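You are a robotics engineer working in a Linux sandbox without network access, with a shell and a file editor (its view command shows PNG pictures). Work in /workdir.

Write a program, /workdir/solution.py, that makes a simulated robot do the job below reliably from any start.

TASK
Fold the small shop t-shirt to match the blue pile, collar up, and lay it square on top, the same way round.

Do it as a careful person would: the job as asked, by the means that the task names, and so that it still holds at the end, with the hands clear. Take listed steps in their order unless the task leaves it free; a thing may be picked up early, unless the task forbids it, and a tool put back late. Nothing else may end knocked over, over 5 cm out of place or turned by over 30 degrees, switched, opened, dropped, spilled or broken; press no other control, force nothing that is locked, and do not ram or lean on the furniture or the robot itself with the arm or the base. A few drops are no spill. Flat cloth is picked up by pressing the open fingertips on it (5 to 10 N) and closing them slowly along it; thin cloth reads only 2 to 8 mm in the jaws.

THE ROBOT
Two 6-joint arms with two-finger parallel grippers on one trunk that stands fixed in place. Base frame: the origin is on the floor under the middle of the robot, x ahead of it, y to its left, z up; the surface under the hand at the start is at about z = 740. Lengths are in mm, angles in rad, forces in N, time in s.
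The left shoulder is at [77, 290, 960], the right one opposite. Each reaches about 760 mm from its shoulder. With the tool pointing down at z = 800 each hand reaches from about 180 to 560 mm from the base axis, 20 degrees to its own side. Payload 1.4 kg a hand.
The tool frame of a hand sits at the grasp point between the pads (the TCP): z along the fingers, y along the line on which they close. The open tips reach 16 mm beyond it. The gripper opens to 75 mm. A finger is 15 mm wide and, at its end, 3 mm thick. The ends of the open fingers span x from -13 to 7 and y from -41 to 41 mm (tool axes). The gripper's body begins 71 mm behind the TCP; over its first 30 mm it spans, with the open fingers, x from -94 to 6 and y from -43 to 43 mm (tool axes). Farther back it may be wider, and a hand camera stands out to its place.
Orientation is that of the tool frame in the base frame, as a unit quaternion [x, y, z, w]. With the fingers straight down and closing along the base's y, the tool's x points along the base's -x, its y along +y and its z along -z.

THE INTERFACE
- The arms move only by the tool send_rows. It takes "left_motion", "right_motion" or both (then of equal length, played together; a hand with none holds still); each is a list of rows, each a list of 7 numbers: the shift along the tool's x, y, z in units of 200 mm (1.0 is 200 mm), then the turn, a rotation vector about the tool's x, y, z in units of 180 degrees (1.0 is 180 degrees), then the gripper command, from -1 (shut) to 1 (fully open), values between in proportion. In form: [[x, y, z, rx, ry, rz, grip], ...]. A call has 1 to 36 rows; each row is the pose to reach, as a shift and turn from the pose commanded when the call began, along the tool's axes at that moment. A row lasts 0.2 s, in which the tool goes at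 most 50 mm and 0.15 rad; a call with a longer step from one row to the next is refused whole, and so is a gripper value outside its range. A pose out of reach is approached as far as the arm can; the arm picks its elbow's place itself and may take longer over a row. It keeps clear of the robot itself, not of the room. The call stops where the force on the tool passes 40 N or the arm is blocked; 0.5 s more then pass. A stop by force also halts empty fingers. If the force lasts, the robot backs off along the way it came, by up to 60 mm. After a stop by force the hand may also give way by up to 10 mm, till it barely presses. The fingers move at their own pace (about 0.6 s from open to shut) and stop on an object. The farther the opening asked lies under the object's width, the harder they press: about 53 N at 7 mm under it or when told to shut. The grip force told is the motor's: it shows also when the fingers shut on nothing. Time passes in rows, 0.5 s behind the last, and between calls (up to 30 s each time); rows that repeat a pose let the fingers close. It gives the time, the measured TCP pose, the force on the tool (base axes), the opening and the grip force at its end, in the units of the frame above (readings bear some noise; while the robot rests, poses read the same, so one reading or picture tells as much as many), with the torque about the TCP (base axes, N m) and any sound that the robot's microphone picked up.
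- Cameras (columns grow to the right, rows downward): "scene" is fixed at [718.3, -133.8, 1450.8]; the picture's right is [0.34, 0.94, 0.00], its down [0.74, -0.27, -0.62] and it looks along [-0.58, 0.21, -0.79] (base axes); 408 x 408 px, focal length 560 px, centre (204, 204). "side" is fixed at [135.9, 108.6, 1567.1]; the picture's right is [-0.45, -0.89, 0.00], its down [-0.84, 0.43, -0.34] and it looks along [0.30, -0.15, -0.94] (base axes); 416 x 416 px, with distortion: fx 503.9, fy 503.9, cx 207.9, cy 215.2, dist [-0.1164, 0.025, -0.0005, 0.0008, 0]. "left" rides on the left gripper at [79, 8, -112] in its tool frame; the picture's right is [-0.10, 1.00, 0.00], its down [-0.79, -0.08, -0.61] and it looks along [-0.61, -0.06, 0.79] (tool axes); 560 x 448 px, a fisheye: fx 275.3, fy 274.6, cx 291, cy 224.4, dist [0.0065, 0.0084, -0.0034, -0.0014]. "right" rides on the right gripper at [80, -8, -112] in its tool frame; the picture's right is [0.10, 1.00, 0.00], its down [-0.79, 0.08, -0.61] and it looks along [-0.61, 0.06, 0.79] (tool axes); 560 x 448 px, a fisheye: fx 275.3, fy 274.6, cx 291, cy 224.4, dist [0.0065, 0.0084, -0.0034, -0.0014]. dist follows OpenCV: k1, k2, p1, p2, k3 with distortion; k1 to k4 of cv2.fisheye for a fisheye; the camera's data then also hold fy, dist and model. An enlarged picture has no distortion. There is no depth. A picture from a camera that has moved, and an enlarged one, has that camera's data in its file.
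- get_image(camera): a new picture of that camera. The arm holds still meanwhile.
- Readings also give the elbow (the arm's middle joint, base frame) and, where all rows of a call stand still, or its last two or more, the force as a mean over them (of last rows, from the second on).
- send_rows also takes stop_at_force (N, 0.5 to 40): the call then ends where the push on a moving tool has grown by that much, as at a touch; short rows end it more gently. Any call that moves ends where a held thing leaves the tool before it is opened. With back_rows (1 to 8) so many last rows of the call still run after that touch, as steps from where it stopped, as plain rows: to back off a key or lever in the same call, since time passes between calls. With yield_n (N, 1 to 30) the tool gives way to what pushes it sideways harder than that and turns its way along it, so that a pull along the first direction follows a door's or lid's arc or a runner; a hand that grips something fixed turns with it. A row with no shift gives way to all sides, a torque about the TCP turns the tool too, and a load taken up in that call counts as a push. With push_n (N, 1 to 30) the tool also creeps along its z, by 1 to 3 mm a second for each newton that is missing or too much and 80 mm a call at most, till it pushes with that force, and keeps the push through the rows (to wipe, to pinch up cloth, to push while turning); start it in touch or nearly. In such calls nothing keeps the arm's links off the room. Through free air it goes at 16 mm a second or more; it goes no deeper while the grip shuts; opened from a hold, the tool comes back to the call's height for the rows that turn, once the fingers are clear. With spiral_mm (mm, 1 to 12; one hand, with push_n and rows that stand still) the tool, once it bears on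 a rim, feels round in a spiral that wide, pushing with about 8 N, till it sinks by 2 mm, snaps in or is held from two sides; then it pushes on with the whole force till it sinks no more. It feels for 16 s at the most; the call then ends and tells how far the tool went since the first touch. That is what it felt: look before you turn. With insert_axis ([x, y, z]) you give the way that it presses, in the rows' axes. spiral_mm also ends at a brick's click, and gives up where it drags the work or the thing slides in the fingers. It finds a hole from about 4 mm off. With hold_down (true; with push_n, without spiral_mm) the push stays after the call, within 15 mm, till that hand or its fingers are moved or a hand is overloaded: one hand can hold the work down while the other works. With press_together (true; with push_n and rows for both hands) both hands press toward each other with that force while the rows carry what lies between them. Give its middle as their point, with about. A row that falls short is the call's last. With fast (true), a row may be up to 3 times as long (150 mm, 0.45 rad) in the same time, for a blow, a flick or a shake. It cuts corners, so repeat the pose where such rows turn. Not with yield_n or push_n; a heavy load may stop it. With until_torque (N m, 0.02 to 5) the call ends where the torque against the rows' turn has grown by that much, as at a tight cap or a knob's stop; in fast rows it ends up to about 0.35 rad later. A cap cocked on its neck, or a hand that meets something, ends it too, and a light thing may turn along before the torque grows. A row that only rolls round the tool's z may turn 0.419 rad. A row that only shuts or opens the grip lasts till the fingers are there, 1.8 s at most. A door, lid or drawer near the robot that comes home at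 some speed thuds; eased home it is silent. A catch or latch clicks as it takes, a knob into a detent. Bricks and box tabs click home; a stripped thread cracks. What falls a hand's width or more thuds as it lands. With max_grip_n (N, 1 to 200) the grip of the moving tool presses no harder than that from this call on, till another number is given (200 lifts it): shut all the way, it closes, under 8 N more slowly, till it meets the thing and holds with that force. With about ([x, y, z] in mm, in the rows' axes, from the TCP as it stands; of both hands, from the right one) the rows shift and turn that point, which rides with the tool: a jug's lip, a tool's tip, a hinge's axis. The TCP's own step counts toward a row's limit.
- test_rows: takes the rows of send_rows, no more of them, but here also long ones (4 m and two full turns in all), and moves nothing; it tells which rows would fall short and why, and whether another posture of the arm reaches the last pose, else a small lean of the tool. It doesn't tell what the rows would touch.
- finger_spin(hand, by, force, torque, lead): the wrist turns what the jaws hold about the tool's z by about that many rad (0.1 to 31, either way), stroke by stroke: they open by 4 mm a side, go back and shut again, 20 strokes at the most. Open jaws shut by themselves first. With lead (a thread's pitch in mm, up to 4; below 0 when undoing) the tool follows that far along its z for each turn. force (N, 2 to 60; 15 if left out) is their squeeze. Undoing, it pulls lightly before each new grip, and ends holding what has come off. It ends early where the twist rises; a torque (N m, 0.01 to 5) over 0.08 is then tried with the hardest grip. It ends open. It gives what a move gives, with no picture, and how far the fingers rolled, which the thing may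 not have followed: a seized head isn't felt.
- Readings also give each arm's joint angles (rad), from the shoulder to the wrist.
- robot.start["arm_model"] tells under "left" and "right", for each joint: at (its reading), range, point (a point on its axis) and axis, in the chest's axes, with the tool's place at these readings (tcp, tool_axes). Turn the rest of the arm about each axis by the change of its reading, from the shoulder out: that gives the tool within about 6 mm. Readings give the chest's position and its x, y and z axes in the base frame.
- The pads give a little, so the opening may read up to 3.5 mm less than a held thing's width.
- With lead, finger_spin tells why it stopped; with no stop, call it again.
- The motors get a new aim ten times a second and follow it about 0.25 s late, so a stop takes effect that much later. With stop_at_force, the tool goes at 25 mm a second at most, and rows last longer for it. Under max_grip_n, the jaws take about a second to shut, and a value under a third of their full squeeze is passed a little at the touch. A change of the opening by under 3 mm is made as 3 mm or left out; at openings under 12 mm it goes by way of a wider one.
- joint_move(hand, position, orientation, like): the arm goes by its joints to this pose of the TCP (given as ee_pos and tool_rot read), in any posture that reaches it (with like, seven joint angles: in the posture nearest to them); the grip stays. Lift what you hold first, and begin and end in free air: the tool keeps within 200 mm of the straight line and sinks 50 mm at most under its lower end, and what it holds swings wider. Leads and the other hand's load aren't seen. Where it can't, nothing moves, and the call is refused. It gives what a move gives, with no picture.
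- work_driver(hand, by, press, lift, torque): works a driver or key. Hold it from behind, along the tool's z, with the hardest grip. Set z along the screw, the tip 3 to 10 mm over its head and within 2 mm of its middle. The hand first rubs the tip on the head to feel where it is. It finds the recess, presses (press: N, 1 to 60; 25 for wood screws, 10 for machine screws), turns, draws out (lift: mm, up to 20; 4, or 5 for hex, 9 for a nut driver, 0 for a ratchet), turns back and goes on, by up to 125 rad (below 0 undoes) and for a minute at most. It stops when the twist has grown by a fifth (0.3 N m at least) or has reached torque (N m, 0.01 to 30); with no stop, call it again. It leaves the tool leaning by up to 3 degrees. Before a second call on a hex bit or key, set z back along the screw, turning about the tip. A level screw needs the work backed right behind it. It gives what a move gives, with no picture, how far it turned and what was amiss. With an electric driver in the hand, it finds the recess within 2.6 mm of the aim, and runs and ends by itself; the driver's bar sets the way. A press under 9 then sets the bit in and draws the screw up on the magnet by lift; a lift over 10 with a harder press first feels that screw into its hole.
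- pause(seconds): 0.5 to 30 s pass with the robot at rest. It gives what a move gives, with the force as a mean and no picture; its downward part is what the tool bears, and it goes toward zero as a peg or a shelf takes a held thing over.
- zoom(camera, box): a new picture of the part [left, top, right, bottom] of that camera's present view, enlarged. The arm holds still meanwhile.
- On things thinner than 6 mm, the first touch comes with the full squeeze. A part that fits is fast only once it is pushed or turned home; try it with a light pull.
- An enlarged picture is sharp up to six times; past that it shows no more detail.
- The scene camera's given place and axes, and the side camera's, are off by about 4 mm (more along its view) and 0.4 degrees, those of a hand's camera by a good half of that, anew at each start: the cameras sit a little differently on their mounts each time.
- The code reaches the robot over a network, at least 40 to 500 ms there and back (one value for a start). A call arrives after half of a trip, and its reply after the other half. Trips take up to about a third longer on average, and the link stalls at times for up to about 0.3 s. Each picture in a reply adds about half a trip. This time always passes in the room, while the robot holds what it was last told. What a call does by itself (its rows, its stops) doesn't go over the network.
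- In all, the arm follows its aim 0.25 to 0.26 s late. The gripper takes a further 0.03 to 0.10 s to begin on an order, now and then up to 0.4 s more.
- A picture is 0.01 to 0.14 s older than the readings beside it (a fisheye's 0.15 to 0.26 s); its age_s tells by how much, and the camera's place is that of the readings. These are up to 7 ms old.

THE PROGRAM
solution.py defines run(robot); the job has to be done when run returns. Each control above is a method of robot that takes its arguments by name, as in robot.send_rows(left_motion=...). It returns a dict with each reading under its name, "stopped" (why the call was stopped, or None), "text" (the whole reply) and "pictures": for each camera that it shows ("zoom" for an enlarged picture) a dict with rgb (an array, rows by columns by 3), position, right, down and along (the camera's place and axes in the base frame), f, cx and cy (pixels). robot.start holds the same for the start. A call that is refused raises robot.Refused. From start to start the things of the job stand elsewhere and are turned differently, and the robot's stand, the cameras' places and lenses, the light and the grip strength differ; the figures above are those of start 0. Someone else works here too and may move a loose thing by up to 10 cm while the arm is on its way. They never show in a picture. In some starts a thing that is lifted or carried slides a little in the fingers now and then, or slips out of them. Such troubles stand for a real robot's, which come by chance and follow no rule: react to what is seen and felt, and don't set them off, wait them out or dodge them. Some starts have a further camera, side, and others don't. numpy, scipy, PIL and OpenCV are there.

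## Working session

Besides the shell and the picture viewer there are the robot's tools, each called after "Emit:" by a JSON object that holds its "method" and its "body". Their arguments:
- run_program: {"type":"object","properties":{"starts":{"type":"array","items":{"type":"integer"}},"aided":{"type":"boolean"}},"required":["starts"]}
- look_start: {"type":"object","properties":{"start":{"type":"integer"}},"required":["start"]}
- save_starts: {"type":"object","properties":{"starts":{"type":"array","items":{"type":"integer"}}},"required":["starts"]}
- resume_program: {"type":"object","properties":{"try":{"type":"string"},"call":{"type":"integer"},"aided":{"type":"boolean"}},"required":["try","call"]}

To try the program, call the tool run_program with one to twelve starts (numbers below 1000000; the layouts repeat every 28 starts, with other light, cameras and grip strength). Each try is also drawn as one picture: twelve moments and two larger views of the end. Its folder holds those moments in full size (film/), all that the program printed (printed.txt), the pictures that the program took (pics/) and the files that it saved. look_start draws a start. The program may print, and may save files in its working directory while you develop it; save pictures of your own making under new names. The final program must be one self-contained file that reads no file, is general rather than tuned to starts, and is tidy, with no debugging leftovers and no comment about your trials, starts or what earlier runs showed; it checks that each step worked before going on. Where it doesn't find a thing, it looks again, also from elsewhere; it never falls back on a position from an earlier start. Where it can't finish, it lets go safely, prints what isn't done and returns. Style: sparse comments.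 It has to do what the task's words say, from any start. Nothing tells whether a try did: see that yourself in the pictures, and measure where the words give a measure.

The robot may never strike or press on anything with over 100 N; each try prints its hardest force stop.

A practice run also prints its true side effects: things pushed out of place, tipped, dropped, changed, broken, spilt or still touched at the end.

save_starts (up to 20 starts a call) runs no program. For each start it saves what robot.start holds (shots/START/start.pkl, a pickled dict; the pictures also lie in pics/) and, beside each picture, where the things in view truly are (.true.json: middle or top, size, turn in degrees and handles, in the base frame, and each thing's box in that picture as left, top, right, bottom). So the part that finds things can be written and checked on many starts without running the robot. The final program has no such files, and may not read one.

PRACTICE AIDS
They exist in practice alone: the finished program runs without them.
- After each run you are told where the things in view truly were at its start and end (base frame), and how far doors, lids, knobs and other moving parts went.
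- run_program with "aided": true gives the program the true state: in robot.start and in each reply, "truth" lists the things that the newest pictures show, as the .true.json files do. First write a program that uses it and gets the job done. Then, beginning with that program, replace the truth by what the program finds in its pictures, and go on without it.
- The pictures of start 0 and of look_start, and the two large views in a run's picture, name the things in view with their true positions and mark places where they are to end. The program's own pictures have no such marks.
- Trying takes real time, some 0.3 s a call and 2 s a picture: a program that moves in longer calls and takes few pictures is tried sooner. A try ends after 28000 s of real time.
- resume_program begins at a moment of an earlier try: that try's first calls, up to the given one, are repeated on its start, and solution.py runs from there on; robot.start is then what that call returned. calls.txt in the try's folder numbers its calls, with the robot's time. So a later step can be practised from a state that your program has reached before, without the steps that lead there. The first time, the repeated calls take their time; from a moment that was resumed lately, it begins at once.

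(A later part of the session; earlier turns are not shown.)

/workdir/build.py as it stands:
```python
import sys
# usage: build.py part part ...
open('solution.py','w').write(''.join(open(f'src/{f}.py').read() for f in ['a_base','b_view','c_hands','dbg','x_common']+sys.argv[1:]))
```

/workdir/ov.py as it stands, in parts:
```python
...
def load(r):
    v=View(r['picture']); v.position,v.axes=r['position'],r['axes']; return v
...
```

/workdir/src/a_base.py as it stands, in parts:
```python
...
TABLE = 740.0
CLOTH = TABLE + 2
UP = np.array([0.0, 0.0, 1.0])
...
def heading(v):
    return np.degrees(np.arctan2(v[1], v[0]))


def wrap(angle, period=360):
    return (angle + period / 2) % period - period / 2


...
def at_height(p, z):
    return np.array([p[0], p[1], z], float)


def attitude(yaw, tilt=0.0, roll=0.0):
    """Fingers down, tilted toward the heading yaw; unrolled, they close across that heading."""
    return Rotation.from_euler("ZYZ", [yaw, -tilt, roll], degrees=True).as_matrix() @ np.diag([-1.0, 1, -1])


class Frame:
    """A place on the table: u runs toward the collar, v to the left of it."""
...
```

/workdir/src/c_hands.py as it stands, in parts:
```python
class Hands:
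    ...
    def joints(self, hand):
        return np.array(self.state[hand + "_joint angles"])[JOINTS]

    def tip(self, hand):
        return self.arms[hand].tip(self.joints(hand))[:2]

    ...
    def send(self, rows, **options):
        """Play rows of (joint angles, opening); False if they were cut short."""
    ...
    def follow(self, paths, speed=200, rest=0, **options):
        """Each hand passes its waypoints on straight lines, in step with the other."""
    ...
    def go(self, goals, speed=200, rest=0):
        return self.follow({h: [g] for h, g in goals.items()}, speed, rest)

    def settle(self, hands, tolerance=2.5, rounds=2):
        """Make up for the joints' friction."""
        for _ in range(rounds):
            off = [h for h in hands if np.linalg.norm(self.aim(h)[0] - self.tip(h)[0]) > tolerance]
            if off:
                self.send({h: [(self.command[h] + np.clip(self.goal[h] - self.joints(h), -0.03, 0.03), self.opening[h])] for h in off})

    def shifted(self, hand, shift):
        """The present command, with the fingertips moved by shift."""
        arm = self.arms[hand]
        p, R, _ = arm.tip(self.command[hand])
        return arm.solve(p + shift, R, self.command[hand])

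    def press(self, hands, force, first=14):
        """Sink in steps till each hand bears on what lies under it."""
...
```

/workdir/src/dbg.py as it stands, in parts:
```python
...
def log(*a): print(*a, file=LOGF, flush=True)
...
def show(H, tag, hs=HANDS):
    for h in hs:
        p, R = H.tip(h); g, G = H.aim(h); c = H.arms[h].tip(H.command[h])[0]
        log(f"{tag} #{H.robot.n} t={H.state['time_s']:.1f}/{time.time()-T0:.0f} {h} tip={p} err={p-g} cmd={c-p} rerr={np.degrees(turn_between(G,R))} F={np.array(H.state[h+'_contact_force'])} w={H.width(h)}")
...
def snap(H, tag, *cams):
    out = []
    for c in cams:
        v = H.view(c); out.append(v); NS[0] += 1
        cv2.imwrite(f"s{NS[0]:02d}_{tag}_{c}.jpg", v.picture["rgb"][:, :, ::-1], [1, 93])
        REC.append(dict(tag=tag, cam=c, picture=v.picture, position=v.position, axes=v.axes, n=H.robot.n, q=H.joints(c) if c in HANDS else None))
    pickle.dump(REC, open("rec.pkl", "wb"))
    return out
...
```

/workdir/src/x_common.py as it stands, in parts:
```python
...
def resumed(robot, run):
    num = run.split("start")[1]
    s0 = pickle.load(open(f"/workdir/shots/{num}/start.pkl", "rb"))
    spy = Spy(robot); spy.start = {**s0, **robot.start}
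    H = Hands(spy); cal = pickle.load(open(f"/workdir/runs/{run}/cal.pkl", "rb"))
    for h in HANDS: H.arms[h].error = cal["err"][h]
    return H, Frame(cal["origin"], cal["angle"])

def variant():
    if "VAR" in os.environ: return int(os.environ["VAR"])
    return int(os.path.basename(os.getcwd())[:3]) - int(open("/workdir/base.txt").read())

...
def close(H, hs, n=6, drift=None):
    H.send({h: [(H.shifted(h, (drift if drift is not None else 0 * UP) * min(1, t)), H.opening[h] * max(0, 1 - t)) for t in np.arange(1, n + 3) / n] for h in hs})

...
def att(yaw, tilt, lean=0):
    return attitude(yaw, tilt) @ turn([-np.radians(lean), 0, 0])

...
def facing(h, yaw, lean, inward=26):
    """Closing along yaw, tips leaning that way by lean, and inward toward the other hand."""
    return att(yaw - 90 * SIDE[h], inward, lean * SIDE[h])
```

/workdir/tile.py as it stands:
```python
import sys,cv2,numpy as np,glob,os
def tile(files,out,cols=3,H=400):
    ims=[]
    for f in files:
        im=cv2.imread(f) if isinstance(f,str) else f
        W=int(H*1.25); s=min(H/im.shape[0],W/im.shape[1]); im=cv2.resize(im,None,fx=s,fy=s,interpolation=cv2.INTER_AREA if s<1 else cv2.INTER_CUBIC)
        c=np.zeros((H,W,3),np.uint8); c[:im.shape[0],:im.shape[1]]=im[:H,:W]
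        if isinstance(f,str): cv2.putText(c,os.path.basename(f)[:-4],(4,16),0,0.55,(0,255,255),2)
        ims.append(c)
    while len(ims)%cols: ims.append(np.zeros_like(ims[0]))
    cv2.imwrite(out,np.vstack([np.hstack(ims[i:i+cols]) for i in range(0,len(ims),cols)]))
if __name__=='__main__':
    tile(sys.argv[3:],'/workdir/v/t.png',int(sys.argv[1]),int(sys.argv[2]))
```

View /workdir/v/a.png

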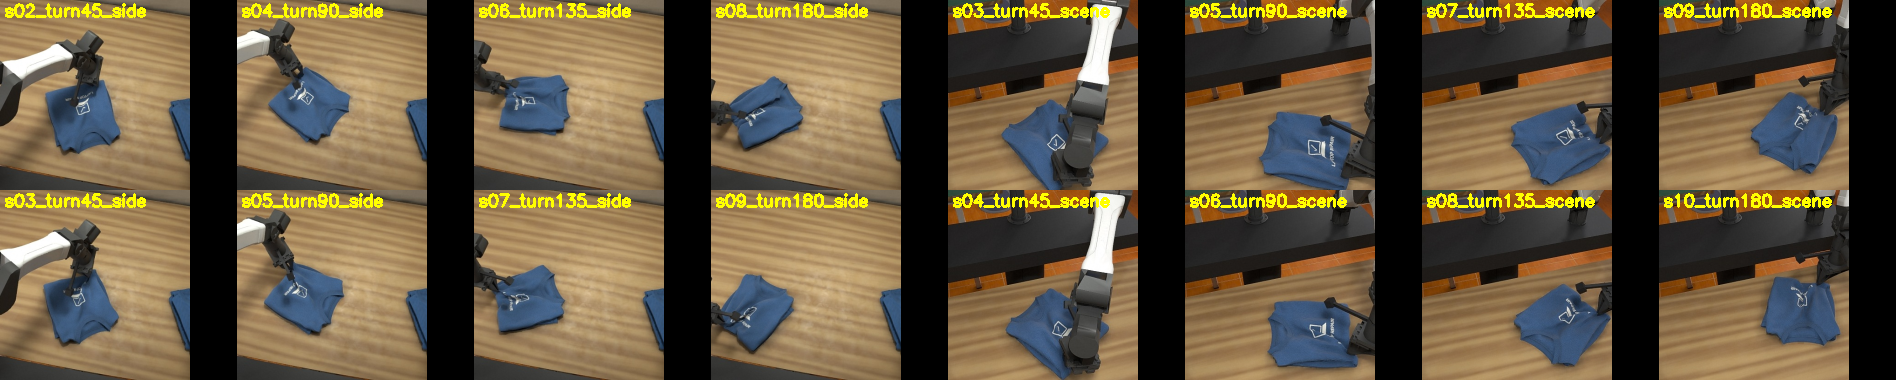

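View /workdir/v/t.png

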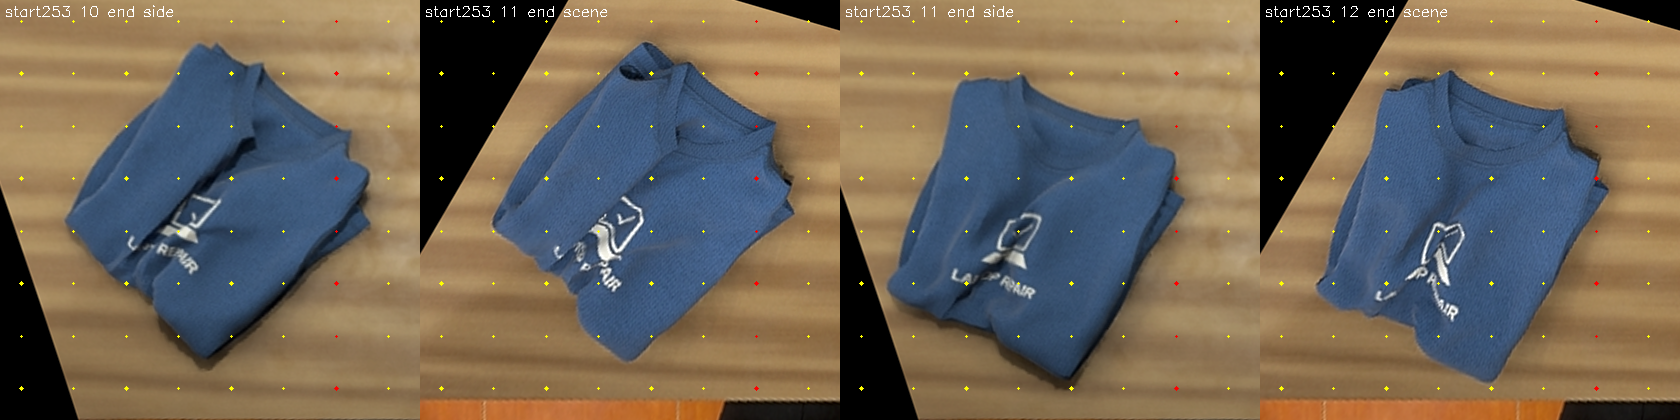

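```bash
cd /workdir; python3 - <<'E'
import json,glob,numpy as np,pickle
out={}
for s in range(28):
    pile=None; sh=None
    for f in glob.glob(f'shots/{s}/pics/*.true.json'):
        for t in json.load(open(f))['things']:
            if 'folded' in t['name'] and t['centre'][2]>765: pile=t
            if 'small' in t['name']: sh=t
    oc=np.array(sh['own_corners']); hem=oc[:2,:2].mean(0); d=np.array(sh['neck'][:2])-hem
    if pile: 
        c=np.array(pile['centre'][:2]); print(s,'hem',hem,'A %.0f'%np.degrees(np.arctan2(d[1],d[0])),'pile',c,'P',pile['yaw']+90,'dist %.0f'%np.linalg.norm(c-[60,-300]), 'side' if glob.glob(f'shots/{s}/pics/*side.png') else '')
        out[s]=dict(hem=hem,A=np.degrees(np.arctan2(d[1],d[0])),pile=c,P=pile['yaw']+90)
    else: print(s,hem,'no pile')
pickle.dump(out,open('layouts.pkl','wb'))
E
```

```text
0 hem [227.5  -8. ] A 9 pile [ 320. -361.] P 23.0 dist 267 side
1 hem [245.5 -10. ] A -3 pile [ 424. -450.] P 20.0 dist 394 side
2 hem [251.5 -12.5] A 22 pile [ 336. -332.] P 26.0 dist 278 side
3 hem [295.  163.5] A -2 pile [ 462. -398.] P -24.0 dist 414 side
4 [275.5 -57.5] no pile
5 hem [202.  59.] A 5 pile [ 370. -360.] P 9.0 dist 316 side
6 hem [222.  -74.5] A 8 pile [ 378. -466.] P -3.0 dist 359 side
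7 hem [262.5 108. ] A 8 pile [ 553. -400.] P 8.0 dist 503 side
8 hem [ 238.5 -172. ] A 22 pile [ 442. -534.] P 2.0 dist 448 side
9 [202.5  90.5] no pile
10 hem [272.   36.5] A 6 pile [ 410. -412.] P 11.0 dist 367 side
11 hem [193.5  82. ] A -4 pile [ 338. -439.] P -11.0 dist 311 side
12 hem [246.5  62.5] A 1 pile [ 414. -452.] P 2.0 dist 385 side
13 [243.5 -68. ] no pile
14 hem [237.  42.] A -4 pile [ 423. -468.] P 29.0 dist 400 side
15 hem [221. 146.] A -5 pile [ 416. -401.] P -24.0 dist 370 side
16 hem [281.  61.] A 10 pile [ 440. -367.] P -8.0 dist 386 side
17 hem [227.5  42.5] A -0 pile [ 374. -472.] P 11.0 dist 358 side
18 hem [200. 129.] A -3 pile [ 316. -448.] P 13.0 dist 296 side
19 hem [288.  63.] A 4 pile [ 534. -435.] P -18.0 dist 493 side
20 [220.5 -53. ] no pile
21 hem [277.  25.] A 21 pile [ 332. -329.] P 6.0 dist 274 side
22 hem [ 246.5 -123.5] A 24 pile [ 314. -455.] P -19.0 dist 298 side
23 hem [ 223.  -136.5] A 10 pile [ 336. -504.] P 16.0 dist 343 side
24 hem [242.  23.] A 7 pile [ 373. -378.] P 9.0 dist 323 side
25 [247.  -7.] no pile
26 hem [237.5 -98.5] A 12 pile [ 371. -593.] P -17.0 dist 427 side
27 [295.5  74.5] no pile
```

```bash
cd /workdir; cat > src/e16.py <<'E'

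def e(a): return Frame((0, 0), a)(1, 0, 0)
def run(robot):
    H, S = resumed(robot, "009_start253"); var = variant(); log("variant", var)
    h = "left"; arm = H.arms[h]
    c = np.array([355, -8, CLOTH]); th = -2; W = 42
    g = c + (114 + 8 - W / 2) * e(th)
    lift, L = [(55, 103), (24, 106)][var]
    rho, phi, s0 = 140, 26, 80
    R = facing(h, th, -4, 24)
    H.follow({h: [(g + 100 * UP, R, W), (g + 22 * UP, R, W)]}); H.settle([h], rounds=1); show(H, "hover", [h])
    H.press([h], 6, 10); show(H, "pressed", [h]); snap(H, "pressed", h)
    close(H, [h]); show(H, "closed", [h]); snap(H, "closed", h)
    c = c + s0 * e(th)
    H.follow({h: [(g + 10 * e(th) + 22 * UP, R), (c + L * e(th) + lift * UP, R)]}, 100)
    icr = c + rho * e(th + phi + 90)
    for k in range(3):
        pts = []
        for a in np.arange(1, 4) * 15 + 45 * k:
            p = icr + rho * e(th + a + phi - 90) + L * e(th + a)
            pts.append((p + lift * UP, facing(h, th + a, -4, 24)))
        H.follow({h: pts}, 120); show(H, "moved", [h]); snap(H, f"turn{a}", "side", "scene", h)
    p, R = pts[-1]; d = e(th + a)
    p = at_height(p + 35 * d, TABLE + 18)
    H.follow({h: [(p, R), (p, R, 30), (p + 35 * d, R, 30), (p + 40 * d + 100 * UP, R)]}, 100)
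    H.go({h: (np.array([330, 330, 950]), attitude(-20, 10, -60))}); snap(H, "end", "side", "scene", h)
E
echo 29 > base.txt; python3 build.py e16; python3 dry.py 253 0 | cut -c1-150
```

```text
variant 0
hover #1 t=4.4/0 left tip=[455.9 -11.5 764. ] err=[-0.  0. -0.] cmd=[ 0. -0.  0.] rerr=[ 0.  0. -0.] F=[0 0 0] w=42.00000000000001
pressed #3 t=6.4/0 left tip=[455.9 -11.5 747.5] err=[ -0.    0.  -16.5] cmd=[ 0. -0.  0.] rerr=[ 0.   0.1 -0. ] F=[0.  0.  5.5] w=42.00000000000001
closed #5 t=8.6/0 left tip=[455.9 -11.5 747.5] err=[ -0.    0.  -16.5] cmd=[ 0. -0.  0.] rerr=[ 0.   0.1 -0. ] F=[0.  0.  5.5] w=2.5
  strain 10.3 [537.9 -14.4 797. ] q [ 29.1  67.6  40.1  54.9  66.1 -61.1]
  strain 8.3 [566.5  31.5 797. ] q [ 23.8  67.7  40.1  53.2  67.6 -51.4]
  strain 4.5 [582.2  83.2 797. ] q [ 18.6  67.4  40.1  53.9  69.6 -42.4]
moved #8 t=12.6/0 left tip=[584.1 137.1 796.9] err=[ 0.  -0.  -0.1] cmd=[-0.   0.   0.1] rerr=[ 0.  0. -0.] F=[0 0 0] w=2.5
moved #12 t=15.0/0 left tip=[509.6 277.  797. ] err=[ 0.1 -0.  -0. ] cmd=[-0.1  0.   0. ] rerr=[ 0.  0. -0.] F=[0 0 0] w=2.5
moved #16 t=17.4/0 left tip=[358.  323.1 797.1] err=[ 0.1 -0.   0.1] cmd=[-0.1  0.  -0.1] rerr=[ 0.  0. -0.] F=[0 0 0] w=2.5
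```

Emit:
{"method": "resume_program", "body": {"try": "024_start253", "call": 111, "aided": true}}

```text
start 253: the program ran to its end; ended at 191 s after 28 calls; force stops 0; side effects: none; picture: runs/029_start253/film.png
truly, at the start (base frame, mm): small shop t-shirt middle [505.0, -23.0, 742.0], its own corners (two of the hem, then the upper outer ends) [[236.0, -192.0, 742.0], [255.0, 172.0, 743.0], [646.0, 244.0, 743.0], [617.0, -304.0, 743.0]], the middle of its top edge [729.0, -35.0, 742.0], 100% lying open; folded blue t-shirt middle [424.0, -450.0, 771.0], turned -70.0 degrees; folded blue t-shirt middle [433.0, -438.0, 750.0], turned -73.0 degrees
truly, at the end (base frame, mm): small shop t-shirt middle [400.0, 266.0, 753.0], its own corners (two of the hem, then the upper outer ends) [[487.0, 214.0, 752.0], [423.0, 168.0, 749.0], [400.0, 226.0, 745.0], [480.0, 285.0, 749.0]], the middle of its top edge [486.0, 165.0, 751.0], 29% lying open; folded blue t-shirt middle [424.0, -450.0, 771.0], turned -70.0 degrees; folded blue t-shirt middle [433.0, -438.0, 750.0], turned -73.0 degrees
```

Emit:
{"method": "resume_program", "body": {"try": "024_start253", "call": 111, "aided": true}}

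```text
start 253: the program ran to its end; ended at 184 s after 27 calls; force stops 0; side effects: none; picture: runs/030_start253/film.png
truly, at the start (base frame, mm): small shop t-shirt middle [505.0, -23.0, 742.0], its own corners (two of the hem, then the upper outer ends) [[236.0, -192.0, 742.0], [255.0, 172.0, 743.0], [646.0, 244.0, 743.0], [617.0, -304.0, 743.0]], the middle of its top edge [729.0, -35.0, 742.0], 100% lying open; folded blue t-shirt middle [424.0, -450.0, 771.0], turned -70.0 degrees; folded blue t-shirt middle [433.0, -438.0, 750.0], turned -73.0 degrees
truly, at the end (base frame, mm): small shop t-shirt middle [410.0, 260.0, 752.0], its own corners (two of the hem, then the upper outer ends) [[501.0, 213.0, 752.0], [432.0, 159.0, 749.0], [406.0, 215.0, 745.0], [492.0, 283.0, 749.0]], the middle of its top edge [498.0, 164.0, 742.0], 30% lying open; folded blue t-shirt middle [424.0, -450.0, 771.0], turned -70.0 degrees; folded blue t-shirt middle [433.0, -438.0, 750.0], turned -73.0 degrees
```

```bash
cd /workdir; grep -v strain runs/029_start253/log.txt | cut -c1-170;  grep -v strain runs/030_start253/log.txt | cut -c1-170; python3 tile.py 8 190 runs/029_start253/s{01,02,03,06,09,05,08,11}*.jpg runs/030_start253/s{01,02,03,06,09,05,08,11}*.jpg; cp v/t.png v/a.png;  python3 ov.py 4 420 752 200,600,20,420 029_start253:12,14 030_start253:12,14
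```

```text
variant 0
hover #2 t=155.1/6 left tip=[456.3  -9.7 764.7] err=[0.3 1.8 0.7] cmd=[  1.6 -11.5  -2.1] rerr=[0.  0.3 0.6] F=[-3.1  2.3  0.9] w=42.2
pressed #7 t=160.0/28 left tip=[459.6 -13.7 750. ] err=[  3.7  -2.2 -14. ] cmd=[ -1.7  -7.5 -16.5] rerr=[-0.8 -0.9  0.3] F=[0.2 1.  6.5] w=42.2
closed #9 t=172.5/89 left tip=[456.6 -16.8 750.8] err=[  0.6  -5.3 -13.2] cmd=[  1.3  -4.4 -17.3] rerr=[-1.8 -0.  -0.1] F=[-4.6  4.1  6.1] w=6.4
moved #12 t=176.8/111 left tip=[573.6 138.8 778.8] err=[-10.4   1.6 -18.2] cmd=[10.4 -1.6 18.2] rerr=[ 0.4  2.6 -1.4] F=[ 7.  -2.6 -0.5] w=3.3
moved #16 t=179.7/127 left tip=[494.7 277.3 781.3] err=[-14.8   0.3 -15.7] cmd=[14.8 -0.3 15.7] rerr=[ 0.1  4.1 -2.2] F=[ 4.3 -0.7 -1.3] w=3.3
moved #20 t=182.4/143 left tip=[348.6 325.  793.3] err=[-9.3  1.9 -3.7] cmd=[ 9.3 -1.9  3.7] rerr=[-0.1  3.2 -2.3] F=[ 2.4  1.1 -1.1] w=3.3
variant 1
hover #2 t=155.2/7 left tip=[456.2  -9.5 765.1] err=[0.3 2.  1.1] cmd=[  0.9 -11.1  -3.1] rerr=[0.  0.2 0.3] F=[-2.2  1.8  1. ] w=42.2
pressed #6 t=159.1/24 left tip=[459.2 -12.  750.1] err=[  3.3  -0.5 -13.9] cmd=[ -2.1  -8.6 -12.5] rerr=[-0.5 -0.6  0. ] F=[2.5 0.1 5.3] w=42.2
closed #8 t=166.7/60 left tip=[454.6 -15.  750.8] err=[ -1.3  -3.5 -13.2] cmd=[  2.5  -5.6 -13.2] rerr=[-1.3  0.4 -0.3] F=[ 3.9 -0.8  7.9] w=6.4
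moved #11 t=170.8/80 left tip=[574.3 132.2 751.7] err=[-12.   -7.  -14.3] cmd=[12.   7.  14.3] rerr=[-1.5  2.5 -2.6] F=[ 8.6 -3.2  0.4] w=3.3
moved #15 t=173.5/97 left tip=[495.8 277.4 752.2] err=[-13.8  -2.6 -13.8] cmd=[13.8  2.6 13.8] rerr=[-0.5  3.6 -2.4] F=[ 5.1 -1.5 -1.3] w=3.3
moved #19 t=176.3/114 left tip=[344.6 327.8 761.9] err=[-11.3   2.4  -4.1] cmd=[11.3 -2.4  4.1] rerr=[-0.1  3.4 -1.4] F=[ 3.6  0.4 -1.1] w=3.3
```

View /workdir/v/a.png

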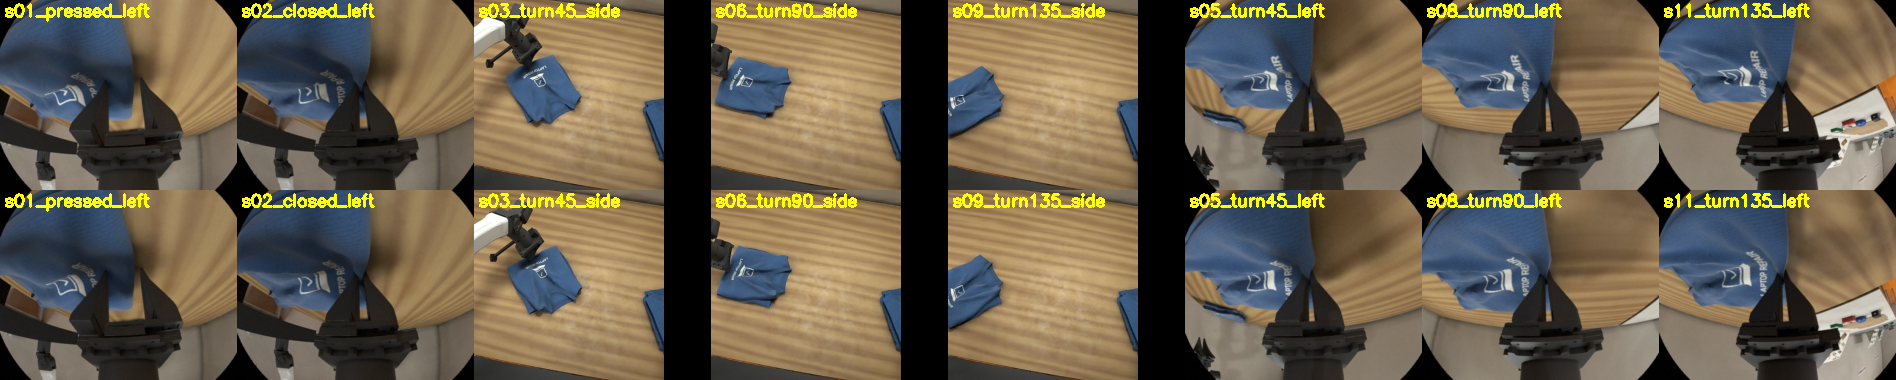

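View /workdir/v/t.png

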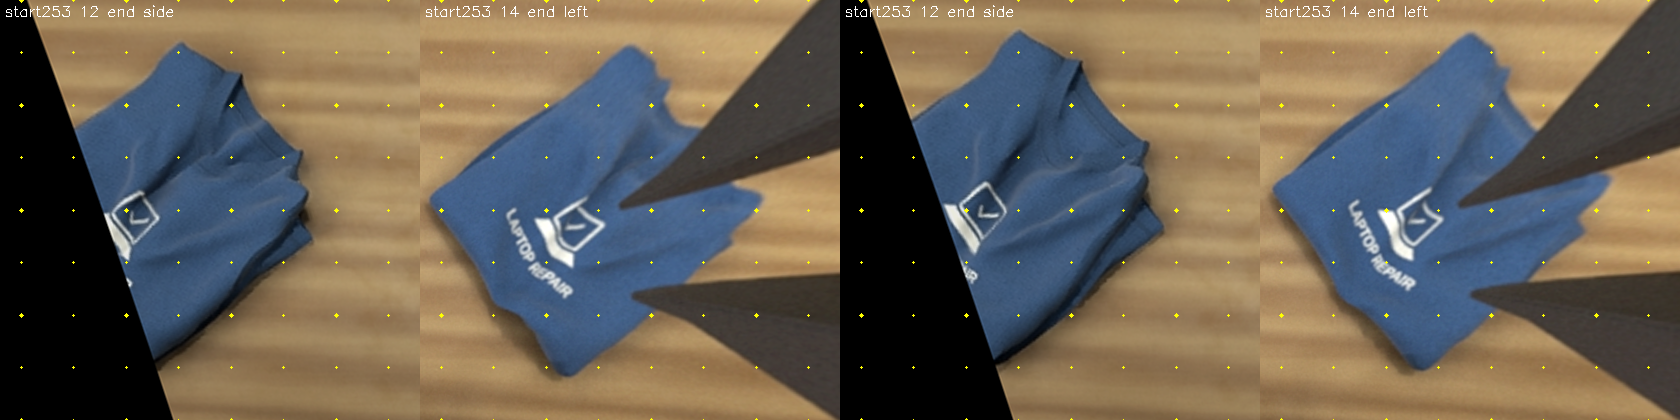

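```bash
cd /workdir; tail -5 runs/029_start253/calls.txt; cat > src/e17.py <<'E'

def e(a): return Frame((0, 0), a)(1, 0, 0)
def run(robot):
    H, S = resumed(robot, "009_start253"); var = variant(); log("variant", var)
    h = "right"; arm = H.arms[h]; P = Frame((424, -450), 20)
    H.go({"left": (np.array([330, 480, 930]), attitude(-40, 45, 0), 75)}, 240)
    g = np.array([316, 196, CLOTH]); a = -50; d = e(a + 90); W = 48
    R = att(a + 4, 0, 30); off = (W / 2 + 1.5) * R[:, 1]
    p = at_height(g - 12 * d, TABLE) + off
    H.follow({h: [(p + 110 * UP - 60 * d, R, W), (p + 60 * UP, R, W), (p + 12 * UP, R, W)]}); H.settle([h], rounds=1); show(H, "hover", [h])
    H.press([h], 3, 8); show(H, "pressed", [h])
    H.send({h: [(H.shifted(h, d * 30 * t + 2 * UP * t), W) for t in np.arange(1, 5) / 4]}); show(H, "under", [h]); snap(H, "under", h)
    close(H, [h], drift=-UP * off[2] * 0.7); show(H, "closed", [h]); snap(H, "closed", h)
    p = H.tip(h)[0]; H.goal[h] = H.joints(h)
    b = np.array([p, p + 130 * e(a - 90 + 25), P(0, 330 + 130), P(0, 330)])
    th = a - 90; pts = []; last = p
    for t in np.linspace(0, 1, 9)[1:]:
        q = (1 - t) ** 3 * b[0] + 3 * t * (1 - t) ** 2 * b[1] + 3 * t * t * (1 - t) * b[2] + t ** 3 * b[3]
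        th += wrap(heading(q - last) - th) * (1 - np.exp(-np.linalg.norm((q - last)[:2]) / 120)); last = q
        pts.append((at_height(q, TABLE + 55), att(th + 90, 8, 30)))
    def mv(pts, speed=120):
        H.follow({h: pts}, speed, rest=1); show(H, "moved", [h])
    log([np.round(q[0]) for q in pts])
    mv(pts); snap(H, "curve", "side", "scene", h)
    mv([(P(0, 220, 850), att(20, 8, 25)), (P(0, 100, 880), att(20, 8, 15))], 100); snap(H, "edge", "side", h)
    mv([(P(0, 0, 870), att(20, 8, 10))], 100); snap(H, "mid", "side", h)
    R2 = att(20, 8, 5)
    mv([(P(0, -60, 830), R2), (P(0, -85, 800), R2)], 80); snap(H, "laid", "side", h)
    mv([(P(0, -85, 800), R2, 30), (P(0, -135, 800), att(20, 12, 0), 30), (P(0, -145, 880), att(20, 12, -10), 50)], 100)
    H.go({h: (P(-10, 0, 980), attitude(20, -20), 75)}, 200, rest=1); snap(H, "end", "side", h)
    H.go({h: (P(-90, 0, 900), attitude(20, 10), 75)}, 200, rest=1); snap(H, "end", h)
    H.go({h: (P(0, 200, 860), attitude(-70, 20), 75)}, 200, rest=1); snap(H, "end", h)
E
echo 31 > base.txt; python3 build.py e17; python3 dry.py 253 0 | cut -c1-250
```

```text
135 186.0 s send_rows
136 190.4 s send_rows
137 190.4 s get_image
138 190.6 s get_image
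139 190.7 s get_image
variant 0
hover #2 t=9.8/0 right tip=[322.7 203.6 764.8] err=[-0. -0.  0.] cmd=[ 0.  0. -0.] rerr=[-0.  0. -0.] F=[0 0 0] w=48.0
pressed #10 t=17.8/0 right tip=[322.7 203.6 729.4] err=[  0.    0.  -35.4] cmd=[ 0.  0. -0.] rerr=[-0.1  0.  -0. ] F=[0.  0.  2.5] w=48.0
under #11 t=19.2/0 right tip=[345.7 222.9 731.4] err=[ 23.   19.3 -33.4] cmd=[0. 0. 0.] rerr=[-0.  0. -0.] F=[0.  0.  0.2] w=48.0
closed #13 t=21.4/0 right tip=[345.7 222.9 722.4] err=[ 23.   19.3 -42.3] cmd=[0. 0. 0.] rerr=[-0.  0. -0.] F=[0.  0.  6.5] w=2.5
[array([327., 179., 795.]), array([311., 134., 795.]), array([299.,  89., 795.]), array([291.,  43., 795.]), array([288.,  -2., 795.]), array([290., -48., 795.]), array([298., -94., 795.]), array([ 311., -140.,  795.])]
moved #15 t=26.6/0 right tip=[ 311.1 -139.9  795.2] err=[-0.   0.   0.2] cmd=[ 0.  -0.  -0.2] rerr=[-0.  0. -0.] F=[0 0 0] w=2.5
moved #19 t=30.2/0 right tip=[ 389.8 -356.   880.2] err=[-0.   0.   0.2] cmd=[ 0.  -0.  -0.2] rerr=[-0.  0. -0.] F=[0 0 0] w=2.5
moved #22 t=32.2/0 right tip=[ 424.  -450.   870.3] err=[-0.   0.   0.3] cmd=[ 0.  -0.  -0.3] rerr=[-0.  0. -0.] F=[0 0 0] w=2.5
moved #25 t=34.6/0 right tip=[ 453.  -529.9  800.3] err=[-0.  -0.   0.3] cmd=[ 0.   0.  -0.3] rerr=[-0.  0. -0.] F=[0 0 0] w=2.5
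moved #28 t=37.2/0 right tip=[ 473.6 -586.2  880.3] err=[-0.   0.   0.3] cmd=[ 0.  -0.  -0.3] rerr=[-0.  0. -0.] F=[0 0 0] w=50.0
  strain 14.1 [ 414.6 -453.4  980. ] q [-14.   32.6  60.7  84.6 103.4 -38.9]
```

Emit:
{"method": "resume_program", "body": {"try": "029_start253", "call": 136, "aided": true}}

```text
start 253: the program ran to its end; ended at 233 s after 29 calls; force stops 0; side effects: none; picture: runs/031_start253/film.png
truly, at the start (base frame, mm): small shop t-shirt middle [505.0, -23.0, 742.0], its own corners (two of the hem, then the upper outer ends) [[236.0, -192.0, 742.0], [255.0, 172.0, 743.0], [646.0, 244.0, 743.0], [617.0, -304.0, 743.0]], the middle of its top edge [729.0, -35.0, 742.0], 100% lying open; folded blue t-shirt middle [424.0, -450.0, 771.0], turned -70.0 degrees; folded blue t-shirt middle [433.0, -438.0, 750.0], turned -73.0 degrees
truly, at the end (base frame, mm): small shop t-shirt middle [424.0, -423.0, 792.0], its own corners (two of the hem, then the upper outer ends) [[496.0, -349.0, 796.0], [518.0, -456.0, 784.0], [465.0, -444.0, 789.0], [430.0, -329.0, 787.0]], the middle of its top edge [540.0, -392.0, 770.0], 29% lying open; folded blue t-shirt middle [424.0, -450.0, 771.0], turned -70.0 degrees; folded blue t-shirt middle [433.0, -438.0, 750.0], turned -73.0 degrees
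```

```bash
cd /workdir; grep -v strain runs/031_start253/log.txt | cut -c1-170; python3 tile.py 6 250 runs/031_start253/s{01,02,03,04,05,06,07,08,09,10,11,13,14,15}*.jpg ; cp v/t.png v/a.png;  python3 ov.py 4 420 790 220,620,-650,-250 031_start253:12,13,14,15
```

```text
variant 0
hover #3 t=201.0/160 right tip=[321.7 203.1 765. ] err=[-1.  -0.6  0.3] cmd=[ 4.8  6.  -0.1] rerr=[ 0.1  0.2 -0.2] F=[-2.5 -2.9  1.5] w=48.0
pressed #4 t=202.0/160 right tip=[322.7 205.2 760.5] err=[ 0.   1.5 -4.3] cmd=[ 3.8  3.9 -3.6] rerr=[ 0.5 -0.2  0.2] F=[-1.7 -2.9  2.4] w=48.0
under #5 t=203.4/164 right tip=[343.3 226.8 761.8] err=[20.6 23.1 -3. ] cmd=[ 6.2  1.6 -2.9] rerr=[ 1.6 -0.9  0.1] F=[-4.8 -5.3  1.2] w=48.0
closed #7 t=205.7/177 right tip=[342.2 225.5 755.5] err=[19.5 21.9 -9.2] cmd=[ 7.3  2.8 -5.6] rerr=[ 1.1 -0.4  0.3] F=[-3.3 -4.9  3.4] w=7.5
[array([323., 181., 795.]), array([308., 136., 795.]), array([297.,  90., 795.]), array([289.,  44., 795.]), array([287.,  -2., 795.]), array([290., -48., 795.]), array([
moved #9 t=210.9/206 right tip=[ 304.9 -143.9  792.1] err=[-6.2 -4.  -2.9] cmd=[6.2 4.  2.9] rerr=[-1.1  0.9 -1.2] F=[-3.2  1.3  0.7] w=4.8
moved #13 t=215.0/236 right tip=[ 385.2 -353.8  880.1] err=[-4.6  2.2  0. ] cmd=[ 4.6 -2.2 -0. ] rerr=[ 0.5  0.6 -0.6] F=[-5.   2.4 -0.9] w=4.6
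moved #16 t=217.3/254 right tip=[ 417.9 -445.1  869. ] err=[-6.1  4.9 -1. ] cmd=[ 6.1 -4.9  1. ] rerr=[ 0.9  0.9 -0.6] F=[-5.1  3.7 -1.4] w=4.6
moved #19 t=219.9/273 right tip=[ 443.8 -517.5  802.3] err=[-9.3 12.4  2.3] cmd=[  9.3 -12.4  -2.3] rerr=[ 2.1  2.1 -0.1] F=[-6.1  5.4  1.5] w=4.6
moved #22 t=223.0/289 right tip=[ 468.4 -589.6  866.9] err=[ -5.2  -3.4 -13.1] cmd=[ 5.2  3.4 13.1] rerr=[0.9 1.8 0.2] F=[ 5.5 -5.1  1. ] w=49.7
```

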